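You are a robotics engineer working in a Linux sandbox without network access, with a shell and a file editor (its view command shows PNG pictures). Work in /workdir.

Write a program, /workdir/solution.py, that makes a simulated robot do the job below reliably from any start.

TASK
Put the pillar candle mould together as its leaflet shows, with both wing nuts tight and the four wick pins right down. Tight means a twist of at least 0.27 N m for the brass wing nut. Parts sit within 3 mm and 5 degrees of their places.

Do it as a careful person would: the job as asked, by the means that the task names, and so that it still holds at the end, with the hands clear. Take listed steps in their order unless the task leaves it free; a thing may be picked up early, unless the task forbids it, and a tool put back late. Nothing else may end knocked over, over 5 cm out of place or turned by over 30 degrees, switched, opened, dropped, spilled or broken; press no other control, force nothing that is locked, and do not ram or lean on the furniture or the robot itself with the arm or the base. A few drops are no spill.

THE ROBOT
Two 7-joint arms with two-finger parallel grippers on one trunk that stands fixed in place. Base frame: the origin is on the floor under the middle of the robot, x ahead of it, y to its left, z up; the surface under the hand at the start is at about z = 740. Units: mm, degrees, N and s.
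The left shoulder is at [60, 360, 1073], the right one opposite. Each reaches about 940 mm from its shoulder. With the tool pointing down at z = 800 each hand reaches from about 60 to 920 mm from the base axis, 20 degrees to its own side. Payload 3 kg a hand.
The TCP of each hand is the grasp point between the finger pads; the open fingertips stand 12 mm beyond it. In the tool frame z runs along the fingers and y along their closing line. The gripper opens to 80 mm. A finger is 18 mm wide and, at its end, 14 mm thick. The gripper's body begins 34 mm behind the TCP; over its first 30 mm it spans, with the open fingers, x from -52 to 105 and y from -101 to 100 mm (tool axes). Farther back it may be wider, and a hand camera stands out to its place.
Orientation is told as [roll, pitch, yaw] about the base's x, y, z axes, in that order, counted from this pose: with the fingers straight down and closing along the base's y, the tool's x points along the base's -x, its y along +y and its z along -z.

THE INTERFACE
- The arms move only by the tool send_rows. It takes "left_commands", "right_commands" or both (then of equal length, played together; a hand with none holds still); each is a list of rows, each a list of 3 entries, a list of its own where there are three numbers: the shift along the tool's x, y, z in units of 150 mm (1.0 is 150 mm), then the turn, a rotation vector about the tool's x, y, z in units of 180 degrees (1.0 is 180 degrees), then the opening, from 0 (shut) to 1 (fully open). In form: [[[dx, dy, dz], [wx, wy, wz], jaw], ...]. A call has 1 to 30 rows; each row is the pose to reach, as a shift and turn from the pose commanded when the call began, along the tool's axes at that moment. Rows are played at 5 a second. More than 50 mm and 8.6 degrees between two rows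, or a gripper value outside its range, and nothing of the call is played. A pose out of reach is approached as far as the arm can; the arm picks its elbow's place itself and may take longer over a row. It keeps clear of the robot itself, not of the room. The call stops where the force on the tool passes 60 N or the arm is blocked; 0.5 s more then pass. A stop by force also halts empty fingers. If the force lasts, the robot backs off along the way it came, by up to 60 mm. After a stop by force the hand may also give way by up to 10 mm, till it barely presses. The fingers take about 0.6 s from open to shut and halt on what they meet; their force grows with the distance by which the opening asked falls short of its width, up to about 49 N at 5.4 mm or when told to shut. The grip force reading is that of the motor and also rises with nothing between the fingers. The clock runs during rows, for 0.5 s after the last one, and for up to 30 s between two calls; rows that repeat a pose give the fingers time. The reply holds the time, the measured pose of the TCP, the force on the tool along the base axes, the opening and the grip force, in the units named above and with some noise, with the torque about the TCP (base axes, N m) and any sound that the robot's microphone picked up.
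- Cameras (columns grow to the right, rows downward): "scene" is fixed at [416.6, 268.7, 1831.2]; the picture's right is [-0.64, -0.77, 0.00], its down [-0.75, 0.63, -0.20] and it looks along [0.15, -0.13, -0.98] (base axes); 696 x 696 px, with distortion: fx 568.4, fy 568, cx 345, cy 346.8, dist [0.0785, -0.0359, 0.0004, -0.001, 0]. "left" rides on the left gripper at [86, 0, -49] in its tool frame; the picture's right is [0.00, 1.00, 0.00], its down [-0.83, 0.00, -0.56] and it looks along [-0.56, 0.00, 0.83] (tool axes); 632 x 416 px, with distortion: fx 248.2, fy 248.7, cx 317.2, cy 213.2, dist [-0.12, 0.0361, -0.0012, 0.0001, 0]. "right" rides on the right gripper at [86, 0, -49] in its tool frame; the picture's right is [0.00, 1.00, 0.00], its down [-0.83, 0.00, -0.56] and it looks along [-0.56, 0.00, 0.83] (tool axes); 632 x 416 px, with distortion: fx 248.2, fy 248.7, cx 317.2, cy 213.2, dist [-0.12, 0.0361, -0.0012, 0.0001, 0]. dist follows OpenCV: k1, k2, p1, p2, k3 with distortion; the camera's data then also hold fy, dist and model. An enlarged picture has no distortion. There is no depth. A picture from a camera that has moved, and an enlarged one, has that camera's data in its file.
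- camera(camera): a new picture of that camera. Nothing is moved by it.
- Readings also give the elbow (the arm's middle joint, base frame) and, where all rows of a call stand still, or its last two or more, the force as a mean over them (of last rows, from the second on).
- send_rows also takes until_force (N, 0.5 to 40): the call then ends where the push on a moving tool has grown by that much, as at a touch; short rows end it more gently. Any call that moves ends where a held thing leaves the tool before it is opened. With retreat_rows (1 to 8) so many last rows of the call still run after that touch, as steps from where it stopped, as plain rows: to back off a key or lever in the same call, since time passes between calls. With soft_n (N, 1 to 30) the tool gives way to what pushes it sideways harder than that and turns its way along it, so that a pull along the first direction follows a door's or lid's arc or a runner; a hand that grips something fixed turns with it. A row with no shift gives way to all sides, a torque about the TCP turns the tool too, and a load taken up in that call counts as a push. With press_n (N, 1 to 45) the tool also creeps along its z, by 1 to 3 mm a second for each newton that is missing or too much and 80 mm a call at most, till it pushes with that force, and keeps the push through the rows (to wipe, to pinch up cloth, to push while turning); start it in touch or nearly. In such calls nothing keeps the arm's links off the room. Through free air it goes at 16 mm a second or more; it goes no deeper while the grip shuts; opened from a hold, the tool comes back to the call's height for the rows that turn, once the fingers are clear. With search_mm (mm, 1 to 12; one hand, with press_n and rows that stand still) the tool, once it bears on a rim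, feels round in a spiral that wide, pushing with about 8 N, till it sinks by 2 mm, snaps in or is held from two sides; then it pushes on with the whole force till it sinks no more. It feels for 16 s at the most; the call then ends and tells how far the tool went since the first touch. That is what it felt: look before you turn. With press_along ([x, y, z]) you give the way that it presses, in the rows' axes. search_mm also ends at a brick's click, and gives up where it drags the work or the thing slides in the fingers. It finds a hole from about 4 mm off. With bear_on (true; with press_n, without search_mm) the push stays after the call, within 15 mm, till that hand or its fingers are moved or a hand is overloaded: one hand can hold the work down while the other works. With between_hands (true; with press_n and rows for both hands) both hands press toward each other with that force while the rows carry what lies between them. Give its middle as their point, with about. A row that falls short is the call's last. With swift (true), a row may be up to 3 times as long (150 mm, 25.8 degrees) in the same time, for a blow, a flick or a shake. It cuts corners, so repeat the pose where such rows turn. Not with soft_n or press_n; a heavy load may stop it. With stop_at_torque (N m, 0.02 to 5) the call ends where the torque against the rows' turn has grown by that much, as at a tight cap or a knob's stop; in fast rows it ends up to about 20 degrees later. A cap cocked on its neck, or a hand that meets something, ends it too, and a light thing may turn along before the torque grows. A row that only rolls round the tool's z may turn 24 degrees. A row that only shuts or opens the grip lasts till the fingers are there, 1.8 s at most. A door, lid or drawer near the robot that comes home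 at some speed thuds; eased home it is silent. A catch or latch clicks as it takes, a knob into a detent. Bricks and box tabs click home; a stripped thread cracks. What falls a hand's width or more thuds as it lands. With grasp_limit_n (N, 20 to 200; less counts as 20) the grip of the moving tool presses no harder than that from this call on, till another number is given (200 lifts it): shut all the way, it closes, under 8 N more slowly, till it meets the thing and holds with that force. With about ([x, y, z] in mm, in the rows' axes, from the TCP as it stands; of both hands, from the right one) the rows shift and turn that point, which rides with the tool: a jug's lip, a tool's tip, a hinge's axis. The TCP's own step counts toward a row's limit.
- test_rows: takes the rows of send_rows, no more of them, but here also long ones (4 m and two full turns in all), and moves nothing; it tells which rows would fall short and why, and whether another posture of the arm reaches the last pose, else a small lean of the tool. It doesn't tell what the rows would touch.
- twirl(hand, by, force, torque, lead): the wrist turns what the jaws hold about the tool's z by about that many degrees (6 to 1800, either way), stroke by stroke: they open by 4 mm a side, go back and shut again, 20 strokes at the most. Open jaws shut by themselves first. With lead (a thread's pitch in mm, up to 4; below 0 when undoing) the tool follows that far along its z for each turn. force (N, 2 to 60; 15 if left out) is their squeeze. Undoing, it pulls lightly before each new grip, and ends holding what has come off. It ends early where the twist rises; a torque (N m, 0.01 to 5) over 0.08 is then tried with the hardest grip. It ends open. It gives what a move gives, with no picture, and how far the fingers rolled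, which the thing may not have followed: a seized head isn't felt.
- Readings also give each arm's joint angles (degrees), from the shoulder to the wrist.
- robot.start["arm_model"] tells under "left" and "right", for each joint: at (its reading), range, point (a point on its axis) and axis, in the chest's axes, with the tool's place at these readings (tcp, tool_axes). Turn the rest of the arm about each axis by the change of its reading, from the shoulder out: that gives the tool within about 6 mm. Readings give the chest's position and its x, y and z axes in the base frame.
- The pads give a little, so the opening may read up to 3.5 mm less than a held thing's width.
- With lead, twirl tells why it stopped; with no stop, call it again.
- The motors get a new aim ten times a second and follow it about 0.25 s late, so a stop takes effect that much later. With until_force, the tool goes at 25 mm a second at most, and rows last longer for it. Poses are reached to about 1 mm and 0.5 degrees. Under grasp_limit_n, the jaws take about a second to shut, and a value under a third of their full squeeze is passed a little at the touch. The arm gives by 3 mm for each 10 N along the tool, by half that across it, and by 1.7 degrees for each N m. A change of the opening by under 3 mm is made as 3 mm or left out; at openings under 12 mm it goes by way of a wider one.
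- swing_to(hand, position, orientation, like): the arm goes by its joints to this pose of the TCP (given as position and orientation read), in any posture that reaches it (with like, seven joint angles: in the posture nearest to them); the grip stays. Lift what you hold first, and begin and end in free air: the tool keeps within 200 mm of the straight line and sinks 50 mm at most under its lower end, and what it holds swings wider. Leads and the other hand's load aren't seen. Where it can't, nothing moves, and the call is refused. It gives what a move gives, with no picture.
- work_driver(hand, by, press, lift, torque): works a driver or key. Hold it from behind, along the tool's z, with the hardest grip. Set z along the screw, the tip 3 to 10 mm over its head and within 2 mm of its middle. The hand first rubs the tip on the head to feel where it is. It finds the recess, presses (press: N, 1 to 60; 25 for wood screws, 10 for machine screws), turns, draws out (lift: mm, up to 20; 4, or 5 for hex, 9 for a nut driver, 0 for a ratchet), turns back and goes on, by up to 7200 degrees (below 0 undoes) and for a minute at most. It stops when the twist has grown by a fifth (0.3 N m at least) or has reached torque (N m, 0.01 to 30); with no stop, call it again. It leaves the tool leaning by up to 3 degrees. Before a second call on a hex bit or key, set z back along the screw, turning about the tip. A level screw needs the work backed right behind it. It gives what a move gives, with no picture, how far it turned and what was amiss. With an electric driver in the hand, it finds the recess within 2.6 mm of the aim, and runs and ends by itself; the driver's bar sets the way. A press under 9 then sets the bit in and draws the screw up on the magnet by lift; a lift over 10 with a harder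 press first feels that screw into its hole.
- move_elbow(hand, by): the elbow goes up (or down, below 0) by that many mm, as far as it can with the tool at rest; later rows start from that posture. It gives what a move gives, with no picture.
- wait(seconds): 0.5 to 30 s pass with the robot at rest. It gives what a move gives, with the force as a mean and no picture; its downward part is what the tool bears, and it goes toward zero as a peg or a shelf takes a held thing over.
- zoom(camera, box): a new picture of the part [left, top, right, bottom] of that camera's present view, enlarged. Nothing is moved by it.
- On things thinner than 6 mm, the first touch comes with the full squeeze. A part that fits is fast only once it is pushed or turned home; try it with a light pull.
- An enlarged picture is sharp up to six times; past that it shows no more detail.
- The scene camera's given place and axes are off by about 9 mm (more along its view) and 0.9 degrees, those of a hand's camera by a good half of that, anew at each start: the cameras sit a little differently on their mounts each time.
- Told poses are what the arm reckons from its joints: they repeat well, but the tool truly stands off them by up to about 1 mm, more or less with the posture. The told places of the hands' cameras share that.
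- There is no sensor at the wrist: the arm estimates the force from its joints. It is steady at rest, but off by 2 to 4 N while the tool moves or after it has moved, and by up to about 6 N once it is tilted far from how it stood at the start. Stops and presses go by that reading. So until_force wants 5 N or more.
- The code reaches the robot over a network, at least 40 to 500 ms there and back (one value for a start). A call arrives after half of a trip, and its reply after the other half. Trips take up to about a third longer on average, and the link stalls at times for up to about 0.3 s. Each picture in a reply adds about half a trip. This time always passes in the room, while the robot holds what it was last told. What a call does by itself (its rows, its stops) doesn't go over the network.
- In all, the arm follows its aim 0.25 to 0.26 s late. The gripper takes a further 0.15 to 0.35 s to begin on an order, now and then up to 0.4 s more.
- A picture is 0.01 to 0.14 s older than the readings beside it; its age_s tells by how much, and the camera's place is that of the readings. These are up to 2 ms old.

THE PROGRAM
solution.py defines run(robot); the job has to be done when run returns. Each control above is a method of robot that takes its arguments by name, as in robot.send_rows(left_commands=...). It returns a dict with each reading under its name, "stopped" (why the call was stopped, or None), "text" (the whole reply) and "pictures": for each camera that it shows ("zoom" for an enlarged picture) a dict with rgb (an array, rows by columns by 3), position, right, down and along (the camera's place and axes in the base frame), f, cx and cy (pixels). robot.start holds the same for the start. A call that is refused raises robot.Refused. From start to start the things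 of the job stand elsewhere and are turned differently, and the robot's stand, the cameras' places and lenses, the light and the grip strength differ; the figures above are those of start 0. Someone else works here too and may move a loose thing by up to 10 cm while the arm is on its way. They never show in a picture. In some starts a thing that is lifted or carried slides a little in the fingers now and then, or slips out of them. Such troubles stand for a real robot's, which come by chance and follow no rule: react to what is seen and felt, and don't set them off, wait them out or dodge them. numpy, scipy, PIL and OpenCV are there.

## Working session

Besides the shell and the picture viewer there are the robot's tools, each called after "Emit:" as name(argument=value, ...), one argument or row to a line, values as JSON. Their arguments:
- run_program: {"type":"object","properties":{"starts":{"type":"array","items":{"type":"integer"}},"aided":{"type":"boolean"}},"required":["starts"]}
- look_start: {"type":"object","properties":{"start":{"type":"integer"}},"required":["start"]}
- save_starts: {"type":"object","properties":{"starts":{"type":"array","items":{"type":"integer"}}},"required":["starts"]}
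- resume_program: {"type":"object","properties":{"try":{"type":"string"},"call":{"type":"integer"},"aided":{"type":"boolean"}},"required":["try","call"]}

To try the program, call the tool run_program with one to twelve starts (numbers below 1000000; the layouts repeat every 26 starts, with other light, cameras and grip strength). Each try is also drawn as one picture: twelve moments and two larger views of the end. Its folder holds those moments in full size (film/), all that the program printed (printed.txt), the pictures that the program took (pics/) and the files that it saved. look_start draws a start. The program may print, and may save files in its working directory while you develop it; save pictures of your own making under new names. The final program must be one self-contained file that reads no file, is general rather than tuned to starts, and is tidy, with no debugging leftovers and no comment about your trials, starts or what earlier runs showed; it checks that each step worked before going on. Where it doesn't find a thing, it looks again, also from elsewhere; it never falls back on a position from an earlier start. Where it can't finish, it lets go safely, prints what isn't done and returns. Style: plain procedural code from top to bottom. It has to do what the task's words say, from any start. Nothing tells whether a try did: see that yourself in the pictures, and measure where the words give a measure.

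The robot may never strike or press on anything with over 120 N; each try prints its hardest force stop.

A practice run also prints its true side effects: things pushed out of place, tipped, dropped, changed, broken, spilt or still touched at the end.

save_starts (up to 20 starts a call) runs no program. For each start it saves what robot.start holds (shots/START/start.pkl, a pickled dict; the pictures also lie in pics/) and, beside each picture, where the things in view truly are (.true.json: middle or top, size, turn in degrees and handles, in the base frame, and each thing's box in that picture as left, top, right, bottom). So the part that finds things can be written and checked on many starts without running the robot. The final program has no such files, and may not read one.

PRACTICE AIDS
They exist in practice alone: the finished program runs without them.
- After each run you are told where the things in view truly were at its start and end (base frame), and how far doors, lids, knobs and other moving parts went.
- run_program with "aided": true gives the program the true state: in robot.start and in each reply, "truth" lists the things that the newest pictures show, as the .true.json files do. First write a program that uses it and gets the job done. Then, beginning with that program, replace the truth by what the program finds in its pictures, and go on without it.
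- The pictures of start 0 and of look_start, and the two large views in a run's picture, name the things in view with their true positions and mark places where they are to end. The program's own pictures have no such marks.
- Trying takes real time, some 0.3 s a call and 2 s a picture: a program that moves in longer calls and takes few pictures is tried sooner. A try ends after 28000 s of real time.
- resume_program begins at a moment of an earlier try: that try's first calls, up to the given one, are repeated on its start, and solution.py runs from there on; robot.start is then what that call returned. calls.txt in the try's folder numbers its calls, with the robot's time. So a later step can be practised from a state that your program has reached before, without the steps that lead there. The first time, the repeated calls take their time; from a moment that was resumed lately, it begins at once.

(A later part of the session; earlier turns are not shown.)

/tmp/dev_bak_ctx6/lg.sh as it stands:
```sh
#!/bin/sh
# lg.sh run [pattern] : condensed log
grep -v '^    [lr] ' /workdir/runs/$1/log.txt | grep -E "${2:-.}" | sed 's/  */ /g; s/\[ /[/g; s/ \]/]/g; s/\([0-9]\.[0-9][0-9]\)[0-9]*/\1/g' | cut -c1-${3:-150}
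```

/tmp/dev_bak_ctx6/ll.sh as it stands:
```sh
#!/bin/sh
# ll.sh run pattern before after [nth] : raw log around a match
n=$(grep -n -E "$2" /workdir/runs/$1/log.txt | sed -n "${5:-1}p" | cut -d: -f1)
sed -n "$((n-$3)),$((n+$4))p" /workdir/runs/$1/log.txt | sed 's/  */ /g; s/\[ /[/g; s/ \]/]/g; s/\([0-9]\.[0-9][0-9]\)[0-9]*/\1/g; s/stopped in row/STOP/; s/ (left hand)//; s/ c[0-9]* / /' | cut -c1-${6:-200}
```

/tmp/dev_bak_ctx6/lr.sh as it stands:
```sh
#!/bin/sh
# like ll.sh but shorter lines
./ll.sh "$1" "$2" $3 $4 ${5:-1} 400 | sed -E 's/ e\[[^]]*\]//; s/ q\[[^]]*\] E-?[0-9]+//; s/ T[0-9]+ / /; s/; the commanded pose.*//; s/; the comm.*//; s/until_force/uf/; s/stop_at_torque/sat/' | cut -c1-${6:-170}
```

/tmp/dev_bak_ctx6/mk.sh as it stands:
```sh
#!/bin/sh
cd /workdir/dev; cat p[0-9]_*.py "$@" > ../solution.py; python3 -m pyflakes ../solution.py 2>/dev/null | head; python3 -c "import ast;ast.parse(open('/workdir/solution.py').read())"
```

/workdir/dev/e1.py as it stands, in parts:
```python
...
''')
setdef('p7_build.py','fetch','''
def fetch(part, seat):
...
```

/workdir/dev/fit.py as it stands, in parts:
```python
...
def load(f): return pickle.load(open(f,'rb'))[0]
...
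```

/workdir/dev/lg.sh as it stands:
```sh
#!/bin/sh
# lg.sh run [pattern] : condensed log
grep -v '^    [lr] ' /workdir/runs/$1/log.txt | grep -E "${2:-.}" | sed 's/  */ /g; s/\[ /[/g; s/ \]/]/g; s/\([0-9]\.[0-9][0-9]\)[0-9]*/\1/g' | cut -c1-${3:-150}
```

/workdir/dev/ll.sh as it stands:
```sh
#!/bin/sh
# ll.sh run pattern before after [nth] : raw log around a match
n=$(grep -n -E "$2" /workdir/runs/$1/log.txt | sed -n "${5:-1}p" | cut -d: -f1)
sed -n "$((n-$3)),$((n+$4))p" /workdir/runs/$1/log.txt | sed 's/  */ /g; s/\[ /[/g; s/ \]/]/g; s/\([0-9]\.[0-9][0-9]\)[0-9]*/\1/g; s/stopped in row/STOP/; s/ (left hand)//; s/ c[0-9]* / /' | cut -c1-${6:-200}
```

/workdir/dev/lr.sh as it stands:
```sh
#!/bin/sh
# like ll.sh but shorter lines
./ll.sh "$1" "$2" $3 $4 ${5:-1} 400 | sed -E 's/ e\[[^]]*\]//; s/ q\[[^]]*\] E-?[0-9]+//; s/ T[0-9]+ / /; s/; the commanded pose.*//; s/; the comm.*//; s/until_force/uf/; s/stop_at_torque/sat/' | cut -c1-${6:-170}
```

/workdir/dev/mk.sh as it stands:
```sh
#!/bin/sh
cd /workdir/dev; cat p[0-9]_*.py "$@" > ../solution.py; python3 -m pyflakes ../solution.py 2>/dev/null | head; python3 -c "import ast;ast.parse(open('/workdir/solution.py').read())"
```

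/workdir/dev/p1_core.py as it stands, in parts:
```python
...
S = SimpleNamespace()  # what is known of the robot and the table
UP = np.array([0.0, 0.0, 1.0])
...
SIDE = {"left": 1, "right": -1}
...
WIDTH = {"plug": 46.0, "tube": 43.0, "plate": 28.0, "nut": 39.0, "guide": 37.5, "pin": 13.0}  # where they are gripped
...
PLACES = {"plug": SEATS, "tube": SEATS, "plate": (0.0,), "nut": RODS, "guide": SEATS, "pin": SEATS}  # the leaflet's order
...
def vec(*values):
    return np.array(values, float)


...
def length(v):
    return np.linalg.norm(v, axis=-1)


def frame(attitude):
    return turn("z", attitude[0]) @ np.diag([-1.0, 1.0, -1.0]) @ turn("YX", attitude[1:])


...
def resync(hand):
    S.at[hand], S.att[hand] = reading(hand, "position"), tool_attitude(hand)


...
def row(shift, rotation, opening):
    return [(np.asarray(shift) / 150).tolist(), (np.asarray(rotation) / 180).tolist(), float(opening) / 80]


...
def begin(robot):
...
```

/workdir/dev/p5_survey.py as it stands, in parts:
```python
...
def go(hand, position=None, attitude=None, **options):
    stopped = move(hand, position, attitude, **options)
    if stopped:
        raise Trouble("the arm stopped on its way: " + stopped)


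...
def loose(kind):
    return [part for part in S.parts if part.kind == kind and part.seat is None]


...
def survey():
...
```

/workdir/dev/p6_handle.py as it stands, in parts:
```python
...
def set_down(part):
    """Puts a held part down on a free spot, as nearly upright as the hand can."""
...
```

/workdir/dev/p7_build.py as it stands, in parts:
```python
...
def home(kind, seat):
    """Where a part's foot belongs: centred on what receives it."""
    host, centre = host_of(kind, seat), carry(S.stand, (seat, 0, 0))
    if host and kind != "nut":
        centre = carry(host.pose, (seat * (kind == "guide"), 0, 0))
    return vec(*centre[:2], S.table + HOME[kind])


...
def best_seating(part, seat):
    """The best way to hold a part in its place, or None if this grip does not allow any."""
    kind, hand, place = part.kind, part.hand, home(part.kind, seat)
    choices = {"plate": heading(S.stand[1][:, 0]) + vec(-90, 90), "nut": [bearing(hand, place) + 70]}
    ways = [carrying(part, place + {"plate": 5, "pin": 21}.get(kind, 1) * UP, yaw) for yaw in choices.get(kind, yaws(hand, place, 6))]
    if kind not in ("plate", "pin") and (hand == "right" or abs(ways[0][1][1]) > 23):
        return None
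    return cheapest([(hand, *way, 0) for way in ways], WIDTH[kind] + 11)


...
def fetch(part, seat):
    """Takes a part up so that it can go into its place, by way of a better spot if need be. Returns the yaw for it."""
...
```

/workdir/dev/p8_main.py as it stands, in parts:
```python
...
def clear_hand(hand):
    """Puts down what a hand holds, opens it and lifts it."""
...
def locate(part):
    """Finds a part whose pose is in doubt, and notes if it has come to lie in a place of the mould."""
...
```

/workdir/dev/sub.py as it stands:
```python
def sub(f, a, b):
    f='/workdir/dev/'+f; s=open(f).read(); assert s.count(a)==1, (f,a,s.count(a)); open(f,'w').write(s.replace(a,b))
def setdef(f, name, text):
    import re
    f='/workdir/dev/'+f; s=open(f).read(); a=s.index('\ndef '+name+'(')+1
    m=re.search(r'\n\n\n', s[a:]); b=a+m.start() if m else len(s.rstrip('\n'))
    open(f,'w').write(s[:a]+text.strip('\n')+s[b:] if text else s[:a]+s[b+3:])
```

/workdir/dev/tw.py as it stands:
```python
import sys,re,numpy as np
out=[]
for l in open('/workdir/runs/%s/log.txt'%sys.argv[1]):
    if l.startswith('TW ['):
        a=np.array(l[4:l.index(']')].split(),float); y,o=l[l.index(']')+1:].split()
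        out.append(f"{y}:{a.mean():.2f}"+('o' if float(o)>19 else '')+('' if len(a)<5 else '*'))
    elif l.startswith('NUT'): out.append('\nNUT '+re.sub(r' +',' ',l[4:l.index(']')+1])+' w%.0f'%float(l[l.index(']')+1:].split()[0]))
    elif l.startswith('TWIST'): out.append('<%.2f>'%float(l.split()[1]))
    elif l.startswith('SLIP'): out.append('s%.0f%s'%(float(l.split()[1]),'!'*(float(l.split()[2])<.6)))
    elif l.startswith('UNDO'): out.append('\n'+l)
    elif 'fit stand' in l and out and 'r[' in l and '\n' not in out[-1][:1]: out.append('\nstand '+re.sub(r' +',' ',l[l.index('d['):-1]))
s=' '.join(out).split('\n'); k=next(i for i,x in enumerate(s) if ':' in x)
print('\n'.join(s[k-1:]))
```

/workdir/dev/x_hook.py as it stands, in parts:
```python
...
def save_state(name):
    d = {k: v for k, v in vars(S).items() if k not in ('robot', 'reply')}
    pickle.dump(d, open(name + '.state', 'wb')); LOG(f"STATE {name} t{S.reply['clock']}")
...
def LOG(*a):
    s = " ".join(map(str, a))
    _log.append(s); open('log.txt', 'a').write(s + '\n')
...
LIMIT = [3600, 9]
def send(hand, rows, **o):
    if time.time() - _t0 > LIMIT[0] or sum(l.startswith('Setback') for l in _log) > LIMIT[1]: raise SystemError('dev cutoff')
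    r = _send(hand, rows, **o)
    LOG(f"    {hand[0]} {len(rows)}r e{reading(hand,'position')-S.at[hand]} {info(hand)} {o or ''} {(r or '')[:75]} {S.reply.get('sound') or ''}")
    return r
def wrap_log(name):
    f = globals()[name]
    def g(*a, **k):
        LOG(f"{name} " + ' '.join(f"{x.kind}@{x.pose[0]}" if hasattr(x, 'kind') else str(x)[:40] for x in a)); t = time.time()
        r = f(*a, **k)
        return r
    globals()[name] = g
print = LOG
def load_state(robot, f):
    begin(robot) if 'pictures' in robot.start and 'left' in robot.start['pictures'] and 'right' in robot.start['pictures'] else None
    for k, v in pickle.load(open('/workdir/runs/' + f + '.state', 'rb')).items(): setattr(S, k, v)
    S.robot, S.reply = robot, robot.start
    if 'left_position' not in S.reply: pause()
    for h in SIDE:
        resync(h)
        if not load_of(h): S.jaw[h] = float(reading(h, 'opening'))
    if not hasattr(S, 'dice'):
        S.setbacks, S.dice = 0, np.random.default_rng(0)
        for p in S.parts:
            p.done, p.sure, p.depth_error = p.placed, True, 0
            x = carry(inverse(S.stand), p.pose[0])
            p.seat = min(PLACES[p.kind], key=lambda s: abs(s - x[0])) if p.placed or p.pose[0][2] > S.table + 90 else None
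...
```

```bash
cd /workdir/dev; python3 - <<'E'
from sub import *
sub('p7_build.py','''    if kind not in ("plate", "pin") and (hand == "right" or abs(ways[0][1][1]) > 23):
''','''    if abs(ways[0][1][1]) > (57 if kind in ("plate", "pin") else 23) or hand == "right" and kind not in ("plate", "pin"):
''')
import pickle
print({s:list(map(float,pickle.load(open(f'/workdir/shots/{s}/start.pkl','rb'))['left_position'][:2])) for s in range(16)})
E
cat > x_run.py <<'E'


_tn = tighten_nuts
def tighten_nuts():
    save_state('snug')
    _tn()
wrap_log('unwind_shoulder')
LIMIT[:] = 5400, 9
def start_no(robot):
    for s in range(16):
        if length(vec(*pickle.load(open(f'/workdir/shots/{s}/start.pkl', 'rb'))['left_position']) - robot.start['left_position']) < 1: return s
_full = run
def drop(part, rng):
    hand = part.hand; goal = home(part.kind, 0.0 if part.kind == 'plate' else PLACES[part.kind][0])
    go(hand, S.at[hand] + (rng.uniform(70, 135)) * UP, step=25)
    d = (goal - S.at[hand]) * (1, 1, 0); d = d / length(d); axes = frame(S.att[hand])
    w = vec(0, rng.uniform(-6, 6) * (abs(S.att[hand][1]) < 15) - 6 * np.sign(S.att[hand][1]) * (abs(S.att[hand][1]) >= 15), 0) * (part.kind != 'plate')
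    v = rng.choice([5, 25]); S.jaw[hand] = WIDTH[part.kind] + 13
    send(hand, [row(k * v * d @ axes, k * w, S.jaw[hand]) for k in range(1, 6)])
    resync(hand)
def drop_test(robot, kinds):
    LIMIT[:] = 1150, 30
    begin(robot); survey(); rng = np.random.default_rng(start_no(robot) + SEED)
    for p in S.parts:
        if not p.sure: locate(p)
    for kind in kinds:
        part = loose(kind)[rng.integers(len(loose(kind)))]; seat = PLACES[kind][0]
        for n in range(3):
            LOG(f"=== {kind} {n} t{S.reply['clock']} T{time.time()-_t0:.0f}")
            for S.setbacks in range(4):
                try:
                    if n or S.setbacks:
                        for h in SIDE: clear_hand(h)
                    for p in S.parts:
                        if not p.sure: locate(p)
                    fetch(part, seat)
                    LOG("RECOVERED" if n else "first", kind)
                    S.setbacks = 0
                    drop(part, rng) if n < 2 else set_down(part)
                    break
                except (Trouble, robot.Refused) as t:
                    LOG("Setback:", t)
            else:
                LOG("GAVEUP", kind); S.parts[:] = [p for p in S.parts if p.sure or p.held is not None]
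                for h in SIDE: clear_hand(h)
                break
def run(robot):
    s = start_no(robot)
    if s not in DROPS: return _full(robot)
    try: drop_test(robot, DROPS[s].split())
    except SystemError as e: LOG("Stopped:", e)
    finally: save_state('end')
SEED = 0
DROPS = {3: 'plug tube guide pin nut', 5: 'pin guide nut tube plug', 10: 'tube pin plug plate guide', 11: 'guide nut pin plug tube', 13: 'nut plug tube guide pin', 14: 'plate pin guide tube nut'}
E
./mk.sh x_hook.py x_run.py
```

```text
{0: [648.7, 182.4], 1: [544.3, 125.7], 2: [577.4, 207.1], 3: [657.7, 154.9], 4: [334.3, 31.1], 5: [495.9, 282.6], 6: [532.9, 174.5], 7: [517.8, 133.7], 8: [547.6, 167.7], 9: [662.6, 211.4], 10: [583.6, 202.6], 11: [515.3, 221.2], 12: [509.2, 272.1], 13: [633.0, 282.6], 14: [492.1, 159.4], 15: [649.6, 206.2]}
```

Emit:
run_program(
  starts=[2,7,3,5,10,11,13,14],
)

```text
start 2: the program ran to its end; ended at 1637 s after 1057 calls; force stops 0; side effects: none; picture: runs/042_start2/film.png
truly, at the start (base frame, mm): mould stand middle [640.0, 180.0, 787.0], turned -88.0 degrees; red tip plug middle [374.0, 462.0, 741.0], turned 76.0 degrees; mould tube middle [609.0, 386.0, 765.0], turned -72.0 degrees; blue pin guide middle [630.0, -53.0, 737.0], turned 120.0 degrees; wick pin middle [745.0, -163.0, 794.0], turned -60.0 degrees; red tip plug middle [443.0, 203.0, 741.0], turned -95.0 degrees; mould tube middle [519.0, 392.0, 765.0], turned -166.0 degrees; blue pin guide middle [486.0, -124.0, 737.0], turned 105.0 degrees; wick pin middle [782.0, -141.0, 794.0], turned -60.0 degrees; red tip plug middle [366.0, 233.0, 741.0], turned 142.0 degrees; mould tube middle [697.0, 381.0, 765.0], turned 75.0 degrees; blue pin guide middle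 [565.0, 63.0, 737.0], turned 72.0 degrees; wick pin middle [819.0, -118.0, 794.0], turned -60.0 degrees; red tip plug middle [741.0, 489.0, 741.0], turned -40.0 degrees; mould tube middle [815.0, 448.0, 765.0], turned 0.0 degrees; blue pin guide middle [768.0, -10.0, 737.0], turned -173.0 degrees
truly, at the end (base frame, mm): mould stand middle [684.0, 190.0, 787.0], turned -169.0 degrees; red tip plug middle [604.0, 174.0, 753.0], turned -9.0 degrees; mould tube middle [656.0, 186.0, 790.0], turned -156.0 degrees; blue pin guide middle [630.0, -53.0, 737.0], turned 120.0 degrees; wick pin middle [745.0, -163.0, 794.0], turned -60.0 degrees; red tip plug middle [711.0, 196.0, 753.0], turned -150.0 degrees; mould tube middle [710.0, 196.0, 790.0], turned 84.0 degrees; blue pin guide middle [486.0, -124.0, 737.0], turned 105.0 degrees; wick pin middle [782.0, -141.0, 794.0], turned -60.0 degrees; red tip plug middle [763.0, 205.0, 753.0], turned -82.0 degrees; mould tube middle [603.0, 174.0, 790.0], turned -8.0 degrees; blue pin guide middle [565.0, 63.0, 737.0], turned 72.0 degrees; wick pin middle [819.0, -118.0, 794.0], turned -60.0 degrees; red tip plug middle [656.0, 185.0, 753.0], turned -153.0 degrees; mould tube middle [762.0, 206.0, 790.0], turned -104.0 degrees; blue pin guide middle [768.0, -33.0, 737.0], turned 171.0 degrees

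start 7: the program ran to its end; ended at 1445 s after 1020 calls; force stops 0; side effects: none; picture: runs/042_start7/film.png
truly, at the start (base frame, mm): mould stand middle [649.0, 128.0, 802.0], turned -93.0 degrees; red tip plug middle [767.0, 327.0, 756.0], turned -128.0 degrees; mould tube middle [915.0, 372.0, 780.0], turned -44.0 degrees; blue pin guide middle [544.0, -55.0, 752.0], turned 178.0 degrees; wick pin middle [665.0, -153.0, 809.0], turned -127.0 degrees; red tip plug middle [519.0, 121.0, 756.0], turned -80.0 degrees; mould tube middle [659.0, 455.0, 780.0], turned 138.0 degrees; blue pin guide middle [592.0, -165.0, 752.0], turned -16.0 degrees; wick pin middle [698.0, -178.0, 809.0], turned -127.0 degrees; red tip plug middle [575.0, 304.0, 756.0], turned 176.0 degrees; mould tube middle [482.0, 403.0, 780.0], turned -89.0 degrees; blue pin guide middle [422.0, -39.0, 752.0], turned -160.0 degrees; wick pin middle [735.0, -203.0, 809.0], turned -127.0 degrees; red tip plug middle [553.0, 475.0, 756.0], turned 2.0 degrees; mould tube middle [822.0, 410.0, 780.0], turned 108.0 degrees; blue pin guide middle [497.0, -137.0, 752.0], turned -143.0 degrees
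truly, at the end (base frame, mm): mould stand middle [648.0, 128.0, 802.0], turned -93.0 degrees; red tip plug middle [652.0, 209.0, 768.0], turned 161.0 degrees; mould tube middle [642.0, 48.0, 805.0], turned -67.0 degrees; blue pin guide middle [643.0, 48.0, 850.0], turned 154.0 degrees; wick pin middle [653.0, 209.0, 816.0], turned -126.0 degrees; red tip plug middle [649.0, 155.0, 768.0], turned -79.0 degrees; mould tube middle [646.0, 100.0, 805.0], turned 139.0 degrees; blue pin guide middle [647.0, 102.0, 850.0], turned 0.0 degrees; wick pin middle [650.0, 155.0, 816.0], turned -143.0 degrees; red tip plug middle [647.0, 101.0, 768.0], turned 179.0 degrees; mould tube middle [652.0, 209.0, 805.0], turned -125.0 degrees; blue pin guide middle [650.0, 155.0, 850.0], turned -162.0 degrees; wick pin middle [647.0, 102.0, 816.0], turned -132.0 degrees; red tip plug middle [643.0, 48.0, 768.0], turned 57.0 degrees; mould tube middle [649.0, 155.0, 805.0], turned 109.0 degrees; blue pin guide middle [653.0, 209.0, 850.0], turned 154.0 degrees

start 3: the program ran to its end; ended at 1834 s after 1059 calls; force stops 2, the hardest at 73 N; side effects: none; picture: runs/042_start3/film.png
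truly, at the start (base frame, mm): mould stand middle [685.0, 178.0, 787.0], turned -97.0 degrees; red tip plug middle [763.0, 380.0, 741.0], turned 102.0 degrees; mould tube middle [485.0, 147.0, 765.0], turned -155.0 degrees; blue pin guide middle [754.0, -84.0, 738.0], turned -154.0 degrees; wick pin middle [562.0, -181.0, 794.0], turned -94.0 degrees; red tip plug middle [468.0, 290.0, 741.0], turned 174.0 degrees; mould tube middle [660.0, 439.0, 765.0], turned -86.0 degrees; blue pin guide middle [482.0, 70.0, 738.0], turned -29.0 degrees; wick pin middle [604.0, -184.0, 794.0], turned -93.0 degrees; red tip plug middle [551.0, 358.0, 741.0], turned 141.0 degrees; mould tube middle [802.0, 445.0, 765.0], turned 3.0 degrees; blue pin guide middle [587.0, 110.0, 738.0], turned 22.0 degrees; wick pin middle [648.0, -185.0, 794.0], turned -94.0 degrees; red tip plug middle [784.0, 290.0, 741.0], turned -94.0 degrees; mould tube middle [923.0, 385.0, 765.0], turned 46.0 degrees; blue pin guide middle [493.0, 1.0, 738.0], turned 56.0 degrees
truly, at the end (base frame, mm): mould stand middle [685.0, 178.0, 787.0], turned -97.0 degrees; red tip plug middle [763.0, 380.0, 741.0], turned 102.0 degrees; mould tube middle [485.0, 147.0, 765.0], turned -155.0 degrees; blue pin guide middle [754.0, -84.0, 738.0], turned -154.0 degrees; wick pin middle [562.0, -181.0, 794.0], turned -93.0 degrees; red tip plug middle [468.0, 290.0, 741.0], turned 174.0 degrees; mould tube middle [683.0, 463.0, 765.0], turned -87.0 degrees; blue pin guide middle [460.0, -20.0, 738.0], turned -13.0 degrees; wick pin middle [604.0, -184.0, 794.0], turned -93.0 degrees; red tip plug middle [551.0, 358.0, 741.0], turned 141.0 degrees; mould tube middle [802.0, 445.0, 765.0], turned 3.0 degrees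; blue pin guide middle [587.0, 110.0, 738.0], turned 22.0 degrees; wick pin middle [585.0, 406.0, 735.0], turned 97.0 degrees; red tip plug middle [677.0, 456.0, 811.0], turned 13.0 degrees; mould tube middle [923.0, 385.0, 765.0], turned 46.0 degrees; blue pin guide middle [469.0, 50.0, 738.0], turned -20.0 degrees

start 5: the program ran to its end; ended at 1886 s after 1040 calls; force stops 0; side effects: none; picture: runs/042_start5/film.png
truly, at the start (base frame, mm): mould stand middle [609.0, 252.0, 804.0], turned -88.0 degrees; red tip plug middle [395.0, 388.0, 758.0], turned -100.0 degrees; mould tube middle [492.0, 329.0, 782.0], turned 159.0 degrees; blue pin guide middle [332.0, 117.0, 755.0], turned 29.0 degrees; wick pin middle [546.0, -49.0, 811.0], turned -88.0 degrees; red tip plug middle [486.0, 428.0, 758.0], turned -113.0 degrees; mould tube middle [410.0, 582.0, 782.0], turned -115.0 degrees; blue pin guide middle [827.0, 6.0, 755.0], turned -100.0 degrees; wick pin middle [588.0, -48.0, 811.0], turned -88.0 degrees; red tip plug middle [725.0, 510.0, 758.0], turned -2.0 degrees; mould tube middle [816.0, 558.0, 782.0], turned 137.0 degrees; blue pin guide middle [601.0, 65.0, 755.0], turned 11.0 degrees; wick pin middle [632.0, -45.0, 811.0], turned -88.0 degrees; red tip plug middle [621.0, 563.0, 758.0], turned -85.0 degrees; mould tube middle [694.0, 605.0, 782.0], turned 45.0 degrees; blue pin guide middle [507.0, 122.0, 755.0], turned 79.0 degrees
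truly, at the end (base frame, mm):

start 10: the program ran to its end; ended at 713 s after 423 calls; force stops 0; side effects: none; picture: runs/042_start10/film.png
truly, at the start (base frame, mm): mould stand middle [667.0, 142.0, 803.0], turned -90.0 degrees; red tip plug middle [549.0, 311.0, 758.0], turned -131.0 degrees; mould tube middle [705.0, 446.0, 782.0], turned 160.0 degrees; blue pin guide middle [735.0, -87.0, 754.0], turned 2.0 degrees; wick pin middle [536.0, -147.0, 811.0], turned -79.0 degrees; red tip plug middle [578.0, 412.0, 758.0], turned 27.0 degrees; mould tube middle [435.0, 301.0, 782.0], turned -25.0 degrees; blue pin guide middle [603.0, -244.0, 754.0], turned 172.0 degrees; wick pin middle [577.0, -138.0, 811.0], turned -79.0 degrees; red tip plug middle [497.0, 125.0, 758.0], turned 90.0 degrees; mould tube middle [771.0, 304.0, 782.0], turned 103.0 degrees; blue pin guide middle [852.0, -180.0, 754.0], turned -167.0 degrees; wick pin middle [620.0, -128.0, 811.0], turned -79.0 degrees; red tip plug middle [934.0, 414.0, 758.0], turned 86.0 degrees; mould tube middle [784.0, 395.0, 782.0], turned 54.0 degrees; blue pin guide middle [807.0, -82.0, 754.0], turned 6.0 degrees
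truly, at the end (base frame, mm):

start 11: the program ran to its end; ended at 1868 s after 1075 calls; force stops 0; side effects: none; picture: runs/042_start11/film.png
truly, at the start (base frame, mm): mould stand middle [690.0, 191.0, 791.0], turned -87.0 degrees; red tip plug middle [571.0, 230.0, 745.0], turned 149.0 degrees; mould tube middle [582.0, 429.0, 769.0], turned 40.0 degrees; blue pin guide middle [864.0, -30.0, 742.0], turned 110.0 degrees; wick pin middle [632.0, -77.0, 798.0], turned -80.0 degrees; red tip plug middle [412.0, 379.0, 745.0], turned 7.0 degrees; mould tube middle [805.0, 499.0, 769.0], turned 162.0 degrees; blue pin guide middle [746.0, 10.0, 742.0], turned 179.0 degrees; wick pin middle [673.0, -70.0, 798.0], turned -80.0 degrees; red tip plug middle [579.0, 342.0, 745.0], turned -27.0 degrees; mould tube middle [605.0, 504.0, 769.0], turned 160.0 degrees; blue pin guide middle [553.0, -126.0, 742.0], turned 44.0 degrees; wick pin middle [716.0, -61.0, 798.0], turned -80.0 degrees; red tip plug middle [832.0, 412.0, 745.0], turned -116.0 degrees; mould tube middle [765.0, 342.0, 769.0], turned 175.0 degrees; blue pin guide middle [837.0, -133.0, 742.0], turned 164.0 degrees
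truly, at the end (base frame, mm): mould stand middle [690.0, 191.0, 791.0], turned -87.0 degrees; red tip plug middle [571.0, 230.0, 745.0], turned 149.0 degrees; mould tube middle [582.0, 429.0, 769.0], turned 40.0 degrees; blue pin guide middle [864.0, -30.0, 742.0], turned 110.0 degrees; wick pin middle [631.0, -73.0, 798.0], turned -81.0 degrees; red tip plug middle [412.0, 379.0, 745.0], turned 7.0 degrees; mould tube middle [805.0, 499.0, 769.0], turned 162.0 degrees; blue pin guide middle [746.0, 10.0, 742.0], turned 179.0 degrees; wick pin middle [695.0, -118.0, 761.0], turned 15.0 degrees; red tip plug middle [579.0, 342.0, 745.0], turned -27.0 degrees; mould tube middle [605.0, 504.0, 769.0], turned 160.0 degrees; blue pin guide middle [553.0, -126.0, 742.0], turned 44.0 degrees; wick pin middle [719.0, -59.0, 798.0], turned -81.0 degrees; red tip plug middle [774.0, 353.0, 815.0], turned -118.0 degrees; mould tube middle [765.0, 342.0, 769.0], turned 175.0 degrees; blue pin guide middle [837.0, -133.0, 742.0], turned 164.0 degrees

start 13: the program ran to its end; ended at 1902 s after 1004 calls; force stops 0; side effects: none; picture: runs/042_start13/film.png
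truly, at the start (base frame, mm): mould stand middle [621.0, 102.0, 804.0], turned -85.0 degrees; red tip plug middle [436.0, 380.0, 758.0], turned -63.0 degrees; mould tube middle [526.0, 347.0, 782.0], turned -3.0 degrees; blue pin guide middle [808.0, -173.0, 754.0], turned 16.0 degrees; wick pin middle [622.0, -108.0, 811.0], turned -87.0 degrees; red tip plug middle [476.0, 145.0, 758.0], turned -72.0 degrees; mould tube middle [411.0, 280.0, 782.0], turned -54.0 degrees; blue pin guide middle [527.0, -71.0, 754.0], turned -137.0 degrees; wick pin middle [664.0, -105.0, 811.0], turned -87.0 degrees; red tip plug middle [770.0, 338.0, 758.0], turned -84.0 degrees; mould tube middle [661.0, 389.0, 782.0], turned -95.0 degrees; blue pin guide middle [612.0, -256.0, 754.0], turned 85.0 degrees; wick pin middle [708.0, -101.0, 811.0], turned -87.0 degrees; red tip plug middle [665.0, 308.0, 758.0], turned -165.0 degrees; mould tube middle [858.0, 319.0, 782.0], turned -13.0 degrees; blue pin guide middle [430.0, -137.0, 754.0], turned 180.0 degrees
truly, at the end (base frame, mm): mould stand middle [620.0, 106.0, 804.0], turned -85.0 degrees; red tip plug middle [436.0, 380.0, 758.0], turned -63.0 degrees; mould tube middle [520.0, 420.0, 782.0], turned 1.0 degrees; blue pin guide middle [808.0, -173.0, 754.0], turned 16.0 degrees; wick pin middle [622.0, -108.0, 811.0], turned -87.0 degrees; red tip plug middle [476.0, 145.0, 758.0], turned -72.0 degrees; mould tube middle [238.0, 260.0, 768.0], turned -83.0 degrees; blue pin guide middle [527.0, -71.0, 754.0], turned -137.0 degrees; wick pin middle [664.0, -105.0, 811.0], turned -87.0 degrees; red tip plug middle [770.0, 338.0, 758.0], turned -84.0 degrees; mould tube middle [661.0, 389.0, 782.0], turned -95.0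 degrees; blue pin guide middle [612.0, -256.0, 754.0], turned 85.0 degrees; wick pin middle [708.0, -101.0, 811.0], turned -87.0 degrees; red tip plug middle [589.0, 167.0, 774.0], turned 166.0 degrees; mould tube middle [858.0, 319.0, 782.0], turned -13.0 degrees; blue pin guide middle [430.0, -137.0, 754.0], turned 180.0 degrees

start 14: the program ran to its end; ended at 1209 s after 768 calls; force stops 0; side effects: none; picture: runs/042_start14/film.png
truly, at the start (base frame, mm): mould stand middle [672.0, 190.0, 788.0], turned -94.0 degrees; red tip plug middle [497.0, 286.0, 742.0], turned 43.0 degrees; mould tube middle [628.0, 424.0, 766.0], turned 104.0 degrees; blue pin guide middle [563.0, 93.0, 739.0], turned 162.0 degrees; wick pin middle [682.0, -93.0, 795.0], turned -105.0 degrees; red tip plug middle [507.0, 391.0, 742.0], turned -120.0 degrees; mould tube middle [793.0, 380.0, 766.0], turned -137.0 degrees; blue pin guide middle [479.0, 127.0, 739.0], turned 19.0 degrees; wick pin middle [722.0, -104.0, 795.0], turned -105.0 degrees; red tip plug middle [750.0, 478.0, 742.0], turned -14.0 degrees; mould tube middle [951.0, 448.0, 766.0], turned -178.0 degrees; blue pin guide middle [669.0, -21.0, 739.0], turned -135.0 degrees; wick pin middle [765.0, -114.0, 795.0], turned -105.0 degrees; red tip plug middle [828.0, 458.0, 742.0], turned 112.0 degrees; mould tube middle [436.0, 382.0, 766.0], turned 92.0 degrees; blue pin guide middle [564.0, -145.0, 739.0], turned 122.0 degrees
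truly, at the end (base frame, mm): mould stand middle [672.0, 190.0, 788.0], turned -93.0 degrees; red tip plug middle [497.0, 286.0, 742.0], turned 43.0 degrees; mould tube middle [628.0, 424.0, 766.0], turned 104.0 degrees; blue pin guide middle [563.0, 93.0, 739.0], turned 162.0 degrees; wick pin middle [843.0, 57.0, 736.0], turned -178.0 degrees; red tip plug middle [507.0, 391.0, 742.0], turned -120.0 degrees; mould tube middle [793.0, 380.0, 766.0], turned -137.0 degrees; blue pin guide middle [483.0, 44.0, 739.0], turned 44.0 degrees; wick pin middle [722.0, -104.0, 795.0], turned -105.0 degrees; red tip plug middle [750.0, 478.0, 742.0], turned -14.0 degrees; mould tube middle [459.0, 199.0, 766.0], turned -151.0 degrees; blue pin guide middle [669.0, -21.0, 739.0], turned -135.0 degrees; wick pin middle [765.0, -114.0, 795.0], turned -105.0 degrees; red tip plug middle [501.0, 500.0, 742.0], turned 107.0 degrees; mould tube middle [436.0, 382.0, 766.0], turned 92.0 degrees; blue pin guide middle [578.0, -121.0, 739.0], turned 151.0 degrees
```

```bash
cd /workdir/dev; for r in 2 7; do echo == $r; ./lg.sh 042_start$r "Setback|Stopped|Not done|put together|STATE|While|draw_in|unwind|not in its" 100 | uniq -c | sed 's/^ *1 //' | tr '\n' ';'; echo; python3 tw.py 042_start$r | cut -c1-700 | head -16; done
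```

```text
== 2
STATE plug t121.8;Setback: the plug is not seen in its place;STATE tube t323.9;STATE plate t485.2;STATE nut t510.2;STATE snug t814.9;Setback: the stand is not where it was;STATE snug t958.6;Setback: the stand is not where it was;STATE snug t1061.1;Setback: the stand is not where it was;STATE snug t1169.4;Setback: the stand is not where it was;STATE snug t1271.1;Setback: the stand turns with the nut;STATE snug t1461.3;Setback: the stand turns with the nut;STATE snug t1522.7;Setback: the stand turns with the nut;STATE snug t1582.9;Setback: the stand turns with the nut;Not done: guide, guide, guide, guide, pin, pin, pin, pin, tightening the nuts;STATE end t1637.2;
NUT [-0.6 -0.08 1.17] w-130 
NUT [-0.64 0.04 1.13] w-130 25.8:-0.06o 10.0:-0.01o -6.2:0.26o s0 -14.3:0.07o -30.0:0.09o s0 -38.2:-0.04o -54.0:0.05o -70.1:-0.00o -86.1:0.03o -101.6:0.21o s6 -101.7:0.19o* -101.7:-0.21o <0.40> 
stand d[-3.52 0.13 0. ] r[ 0. -0. 1.57] 
NUT [-0.1 0.27 1.01] w-54 -77.6:-0.03o -93.5:-0.20o -108.7:0.56o s5 -108.7:0.53o* -108.8:0.08o <0.45> 
stand d[-2.11 1.16 0. ] r[ 0. -0. 1.9] 
NUT [0.04 0.3 0.9 ] w-59 -83.2:0.11o -99.1:-0.05o -114.3:0.12o -129.7:0.66o s21 -129.9:0.62o* -130.9:-0.14o <0.77> 
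stand d[1.82 0.25 0. ] r[ 0. -0. -1.66] 
NUT [0.25 0.4 1.12] w-80 -104.2:-0.12o -120.1:-0.08o -135.3:0.24o s5 -134.6:0.53o* -136.1:-0.09o <0.62> 
stand d[-1.85 1.45 0. ] r[ 0. -0. 0.66] 
NUT [0.33 0.42 1.09] w-87 -111.0:-0.05o -126.8:-0.06o -136.7:0.44o s0 -136.8:0.39o* -136.8:0.10o <0.30> -135.2:0.08o s0 -137.1:1.00o s1 -137.2:0.95o* -138.7:-0.03o <0.97> 
stand d[-1.43 1.55 -0.01] r[ 0. -0. -0.93] 
NUT [-0.16 0.1 0.35] w-147 8.8:0.02o -7.3:0.05o -23.2:-0.18o -38.5:0.14o -54.8:0.11o -71.1:0.23o s29 -71.1:-0.09o* -71.1:-0.10o <0.01> 
stand d[-7.16 -0.72 0. ] r[-0. -0. 0.56] 
NUT [0.05 0.34 0.94] w-117 38.7:-0.10o 22.7:-0.11o 12.0:-0.06o s4 12.0:-0.05o* 12.0:-0.04o <-0.01> 
stand d[ 3.46 -6.18 -0.01] r[ 0. -0. -3.71] 
NUT [-0.01 0.56 0.86] w-121 34.6:0.03o 18.6:-0.07o 7.5:-0.17o s4 7.5:-0.17o* 7.5:-0.17o <0.00> 
== 7
STATE plug t111.5;STATE tube t300.7;STATE plate t446.4;STATE nut t470.0;STATE snug t746.1;STATE guide t1093.2;Setback: the grip on the guide failed;STATE pin t1260.4;The mould is put together.;STATE end t1445.2;
NUT [-0.01 0.03 0.95] w-135 
NUT [ 0.08 -0.07 1.01] w-135 21.1:0.01o 5.3:0.00o -10.9:-0.03o -26.7:-0.05o -42.6:0.12o -58.7:0.08o -74.8:0.07o -90.7:0.14o -100.2:0.26o s0 -100.7:0.43o s0 -101.2:0.26o s0 -100.8:1.22o s0 -100.7:1.28o* -100.6:-0.07o <1.35> 
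stand d[-0.56 0.2 -0.03] r[0. 0. 0.08] 
NUT [ 0.07 -0.61 0.51] w-112 43.5:0.01o 27.5:-0.08o 15.0:-0.06o s0 11.6:0.83o s1 10.0:-0.15o* 10.0:-0.15o <0.00> 8.3:0.94o s1 6.6:0.10o* 6.6:-0.10o <0.19> 4.8:0.91o s1 3.1:0.10o* 3.1:-0.07o <0.17> 1.3:1.04o s1 -0.4:0.12o* -0.4:-0.07o <0.18> -2.1:0.89o s1 -3.8:0.02o* -3.8:-0.17o <0.18> -5.5:0.83o s2 -7.3:0.14o* -7.3:-0.12o <0.26> -8.2:0.98o s2 -10.0:0.25o* -10.0:-0.01o <0.26> -13.4:0.54o s1 -12.8:0.77o* -14.3:-0.04o <0.82> 
stand d[ 0.02 -0.08 -0.03] r[ 0. 0. -0.1] 
NUT [ 0.07 -0.09 0.72] w-52 -75.9:-0.02o -91.8:-0.21o -100.4:1.30o s0 -100.3:1.31o* -102.6:-0.11o <1.42> 
stand d[-0.14 0.09 -0.03] r[ 0. 0. -0.1]
```

View /workdir/runs/042_start7/film.png

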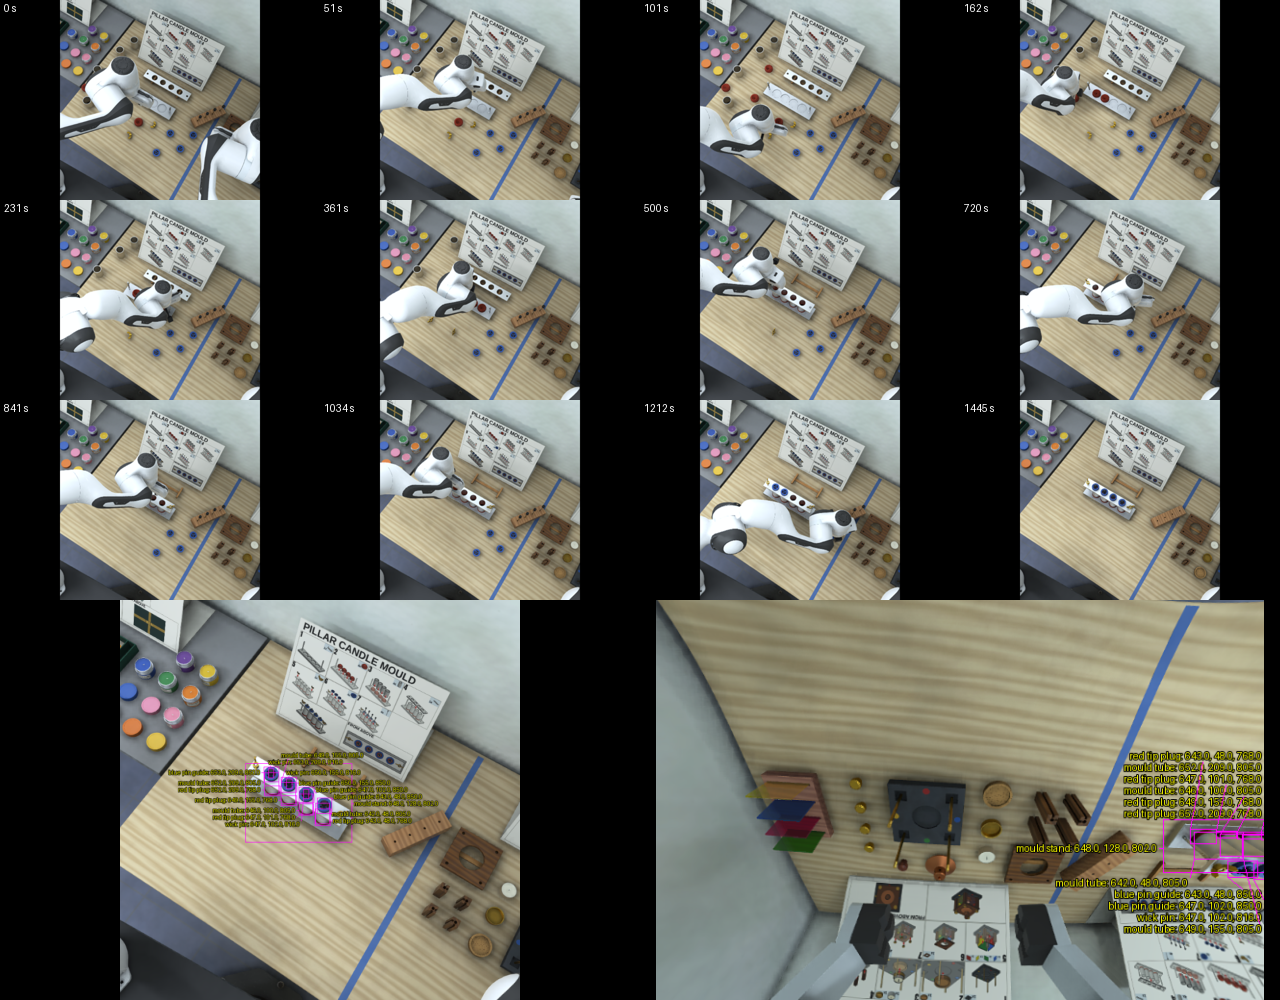

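```bash
cd /workdir/dev; for r in 042_start7 042_start2 040_start7 040_start8 040_start12; do echo == $r; grep -E "^NUT|^screw_down|STATE snug" ../runs/$r/log.txt | head -42 | python3 -c "
import sys
for l in sys.stdin:
    if l[0]=='N': a=l[5:l.index(']')].split(); print(f\"{float(a[2]):.1f}/{float(l[l.index(']')+1:].split()[0]):.0f}\",end=' ')
    else: print('|',end=' ')
print()"; done; python3 tw.py 040_start7 | cut -c1-420 | head -12
```

```text
== 042_start7
| 7.7/90 6.8/-111 6.4/-113 5.5/-112 4.9/-113 4.4/-114 3.8/-112 3.2/-113 2.7/-114 1.7/-112 1.1/-112 0.4/-113 | 7.5/-111 6.7/-136 6.2/-134 5.3/-135 4.9/-134 4.1/-134 3.5/-133 3.1/-134 2.3/-133 1.7/32 0.9/-135 | | 1.0/-135 | 0.5/-112 | 0.7/-52 
== 042_start2
| 7.4/95 7.0/-107 6.4/-107 5.3/-108 4.7/-109 4.3/-107 3.6/-108 3.0/-108 2.5/-107 1.9/-107 1.3/-107 0.8/-107 | 7.2/73 6.8/-133 6.2/-132 5.5/-132 5.3/-132 4.5/-131 3.9/-132 3.2/-132 2.4/-131 2.0/-131 1.2/-130 | | 1.1/-130 | | 1.0/-54 | | 0.9/-59 | | 1.1/-80 | | 1.1/-87 | 0.3/-147 
== 040_start7
| 7.1/-89 6.4/60 5.5/-122 5.0/58 4.6/-122 3.9/60 3.0/-120 2.5/59 2.1/-120 1.5/59 0.9/-120 0.5/149 | 7.2/-111 6.6/32 5.8/-142 5.1/38 4.7/-142 3.9/38 3.5/-142 2.7/38 2.4/-142 1.6/36 1.2/-105 | | 1.2/-104 | | 0.0/25 | | 0.2/24 | | 0.2/16 | | -0.0/6 | | 
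== 040_start8
| | 7.7/91 6.5/-120 5.9/60 5.2/-120 4.5/60 4.0/-120 3.2/60 2.4/-120 2.2/60 1.5/-120 0.8/60 0.7/-19 | 7.9/70 7.0/-142 6.2/39 5.9/-140 4.8/40 4.2/-140 3.8/40 3.0/-142 2.4/38 1.9/-140 0.9/40 | | 1.1/40 | | 0.3/47 | | 0.5/42 | | 0.5/39 | | 0.4/30 | 
== 040_start12
| 7.0/-71 6.1/78 5.4/-103 4.9/78 4.2/-102 3.4/78 2.9/-102 2.8/77 1.9/-103 1.3/78 0.8/-102 0.6/-170 | 6.6/-95 5.9/54 5.4/-126 4.9/54 4.0/38 3.5/-126 3.1/54 2.6/-127 1.8/54 1.1/-126 | | 0.7/-126 0.9/15 | | -0.5/36 | | -0.2/30 | | -0.5/29 | | 0.3/28 | | 
NUT [-0.63 -0.18 1.21] w-105 
NUT [-0.43 -0.4 1.25] w-104 75.5:-0.06o* 55.9:-0.04 35.6:0.08 15.8:-0.07 -4.1:-0.05 -24.2:0.07 -44.5:-0.01 -64.3:-0.11 -84.3:0.01 -104.5:0.08 -124.1:0.03 -143.7:0.05* -145.0:-0.03* -145.5:-0.10o* <0.07> -147.3:0.05* -148.6:0.12* -149.8:0.13* -151.2:0.13* -151.6:0.05o* <0.07> -154.1:0.19* -155.3:0.18* -156.6:0.15* -157.1:0.00o* <0.15> -174.5:0.13* -175.9:-0.01* -176.4:-0.14o* <0.13> -177.1:0.09* -178.5:0.21* -179.9:0.
stand d[-0.53 -0.01 -0.03] r[ 0. -0. -0.16] 
NUT [-0.26 -0.23 0. ] w25 24.4:0.15o* 4.6:-0.06 -0.4:0.13* -1.6:0.23* -2.1:0.04o* <0.20> 
stand d[ 0.25 0.25 -0.03] r[-0. -0. 0.09] 
NUT [-0.46 -0.37 0.2 ] w24 24.3:0.07o* 4.2:-0.22 1.0:0.01* -0.4:0.00* -0.4:-0.02o* <0.02> -1.8:0.16* -2.7:0.18* -3.9:0.07* -4.4:-0.05o* <0.12> -8.2:0.16* -9.3:0.20* -10.6:0.20* -12.2:0.29* -12.7:-0.03o* <0.32> 
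stand d[-0.15 -0.13 -0.03] r[ 0. 0. -0.14] 
NUT [-0.42 -0.12 0.16] w16 16.0:0.04o* -4.1:-0.07 -10.0:0.12* -11.3:0.10* -11.3:-0.07o* <0.17> -15.3:0.13* -16.5:0.02* -17.0:-0.08o* <0.09> -17.6:0.08* -18.8:0.10* -20.3:0.25* -21.7:0.17* -22.2:-0.05o* <0.21> 
stand d[-0.16 0.15 -0.03] r[ 0. -0. -0.07] 
NUT [-0.22 -0.31 -0.01] w6 6.2:0.05o* -13.8:-0.04 -17.7:0.05* -18.9:0.21* -20.2:0.30* -21.8:0.26* -21.8:0.01o* <0.25> 
stand d[ 0.08 -0.02 -0.02] r[ 0. -0. -0.03] 
NUT [-0.58 -0.27 0.11] w5 5.3:0.07o* -14.9:0.05 -18.7:0.08* -20.2:0.12* -20.2:-0.05o* <0.17> -21.2:0.14* -22.4:0.09* -23.5:0.06* -24.0:-0.10o* <0.16> -24.6:0.19* -25.7:0.26* -27.0:0.08* -28.6:0.20* -29.1:-0.06o* <0.26> 
```

```bash
cd /workdir/dev; ./lr.sh 042_start7 "TWIST" 17 0 1 190; echo; ./lr.sh 042_start7 "TWIST" 9 14 2 190
```

```text
 l 5r p[641.3 0.8 866.4] a[-90.6 0.1 0.1] F[0.6 -1.9 -4.] Tz0.21 o24.4 g4.9 t788.0 {'sat': 0.9} 
TW [0.16 0.13 0.12] -90.7 24.4
 l 5r p[641.2 1. 866.3] a[-100.1 -0.1 0.] F[-1.3 -2.3 -2.5] Tz0.24 o25.5 g9.1 t792.8 {'sat': 0.9} STOP 5: the torque grew by the amount asked
TW [0.25 0.26 0.28] -100.2 25.2
SLIP 0 1
 l 3r p[641.3 0.9 866.3] a[-100.5 -0.1 0.] F[-0.8 -2.3 -2.7] Tz0.47 o25.2 g8.3 t797.7 {'sat': 0.9} STOP 3: the torque grew by the amount asked
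TW [0.44 0.43 0.43] -100.7 25.5
SLIP 0 1
 l 3r p[641.3 0.8 866.3] a[-101.1 -0.2 0.] F[-0.4 -0.6 -2.8] Tz0.28 o26.0 g1.5 t802.5 {'sat': 0.9} STOP 3: the torque grew by the amount asked
TW [0.27 0.26 0.26] -101.2 26.3
SLIP 0 1
 l 3r p[641.4 0.8 866.2] a[-102.1 -0.2 0.] F[0.8 -2.2 -2.8] Tz0.58 o26.5 g17.0 t807.4 {'sat': 0.9} STOP 3: the torque grew by the amount asked
TW [1.15 1.21 1.31] -100.8 24.7
SLIP 0 1
TW [1.31 1.24 1.24 1.34 1.34 1.28 1.29 1.3 1.27 1.19] -100.7 24.7
 l 3r p[641.2 0.8 866.3] a[-100.6 -0.2 0.] F[0.9 -0.2 -2.3] Tz-0.08 o33.5 g0.0 t824.2 
TW [-0.07 -0.07] -100.6 33.5
TWIST 1.34 -109.1 False

 l 5r p[655.5 256.7 866.1] a[15.7 0.1 0.1] F[-1.6 1.2 -1.8] Tz0.44 o26.3 g16.4 t860.9 {'sat': 0.9} STOP 5: the torque grew by the amount asked
TW [-0.07 -0.06 -0.05] 15.0 26.0
SLIP 0 1
 l 5r p[655.9 257.2 866.1] a[11.3 0.1 0.2] F[-0.3 -0.8 -1.6] Tz1.08 o25.5 g41.2 t865.9 {'sat': 0.9} STOP 4: the torque grew by the amount asked
TW [0.88 0.8 0.81] 11.6 23.4
SLIP 1 1
TW [-0.13 -0.14 -0.15 -0.15 -0.15 -0.15 -0.16 -0.15 -0.15 -0.16] 10.0 26.0
 l 3r p[656. 257.3 866.1] a[10. 0.1 0.1] F[-1.4 0.2 -1.6] Tz-0.15 o34.1 g0.0 t882.2 
TW [-0.15 -0.15] 10.0 34.1
TWIST 0.00 -0.29 False
 l 3r p[656. 257.3 866.1] a[10. 0.1 0.1] F[-1.3 0.2 -1.6] Tz-0.15 o26.0 g0.1 t886.0 
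 l 3r p[656.1 257.4 866.1] a[7.5 0.1 0.2] F[-1.1 -1. -0.8] Tz0.34 o26.5 g16.4 t887.2 {'sat': 0.9} STOP 3: the torque grew by the amount asked
TW [1.05 0.92 0.86] 8.3 23.7
SLIP 1 1
TW [0.92 0.79 -0.09 -0.09 -0.09 -0.09 -0.09 -0.09 -0.09 -0.1] 6.6 26.0
 l 3r p[656.3 257.6 866.2] a[6.6 0. 0.1] F[-0.4 -0.4 -1.7] Tz-0.1 o34.1 g0.1 t903.3 
TW [-0.1 -0.09] 6.6 34.1
TWIST 0.19 3.30 False
 l 3r p[656.3 257.6 866.2] a[6.6 0. 0.1] F[-0.4 -0.4 -1.8] Tz-0.1 o26.0 g0.1 t906.9 
 l 3r p[656.4 258. 866.1] a[3.8 -0. 0.2] F[-2.3 1.4 1.5] Tz0.38 o26.8 g18.3 t908.1 {'sat': 0.9} STOP 3: the torque grew by the amount asked
TW [0.95 0.95 0.84] 4.8 23.9
SLIP 1 1
TW [0.75 0.69 -0.08 -0.06 -0.04 -0.06 -0.05 -0.05 -0.05 -0.05] 3.1 26.0
 l 3r p[655.9 257.4 866.2] a[3.1 0. 0.3] F[-0.4 1.4 -0.8] Tz-0.06 o34.1 g0.1 t924.4 
```

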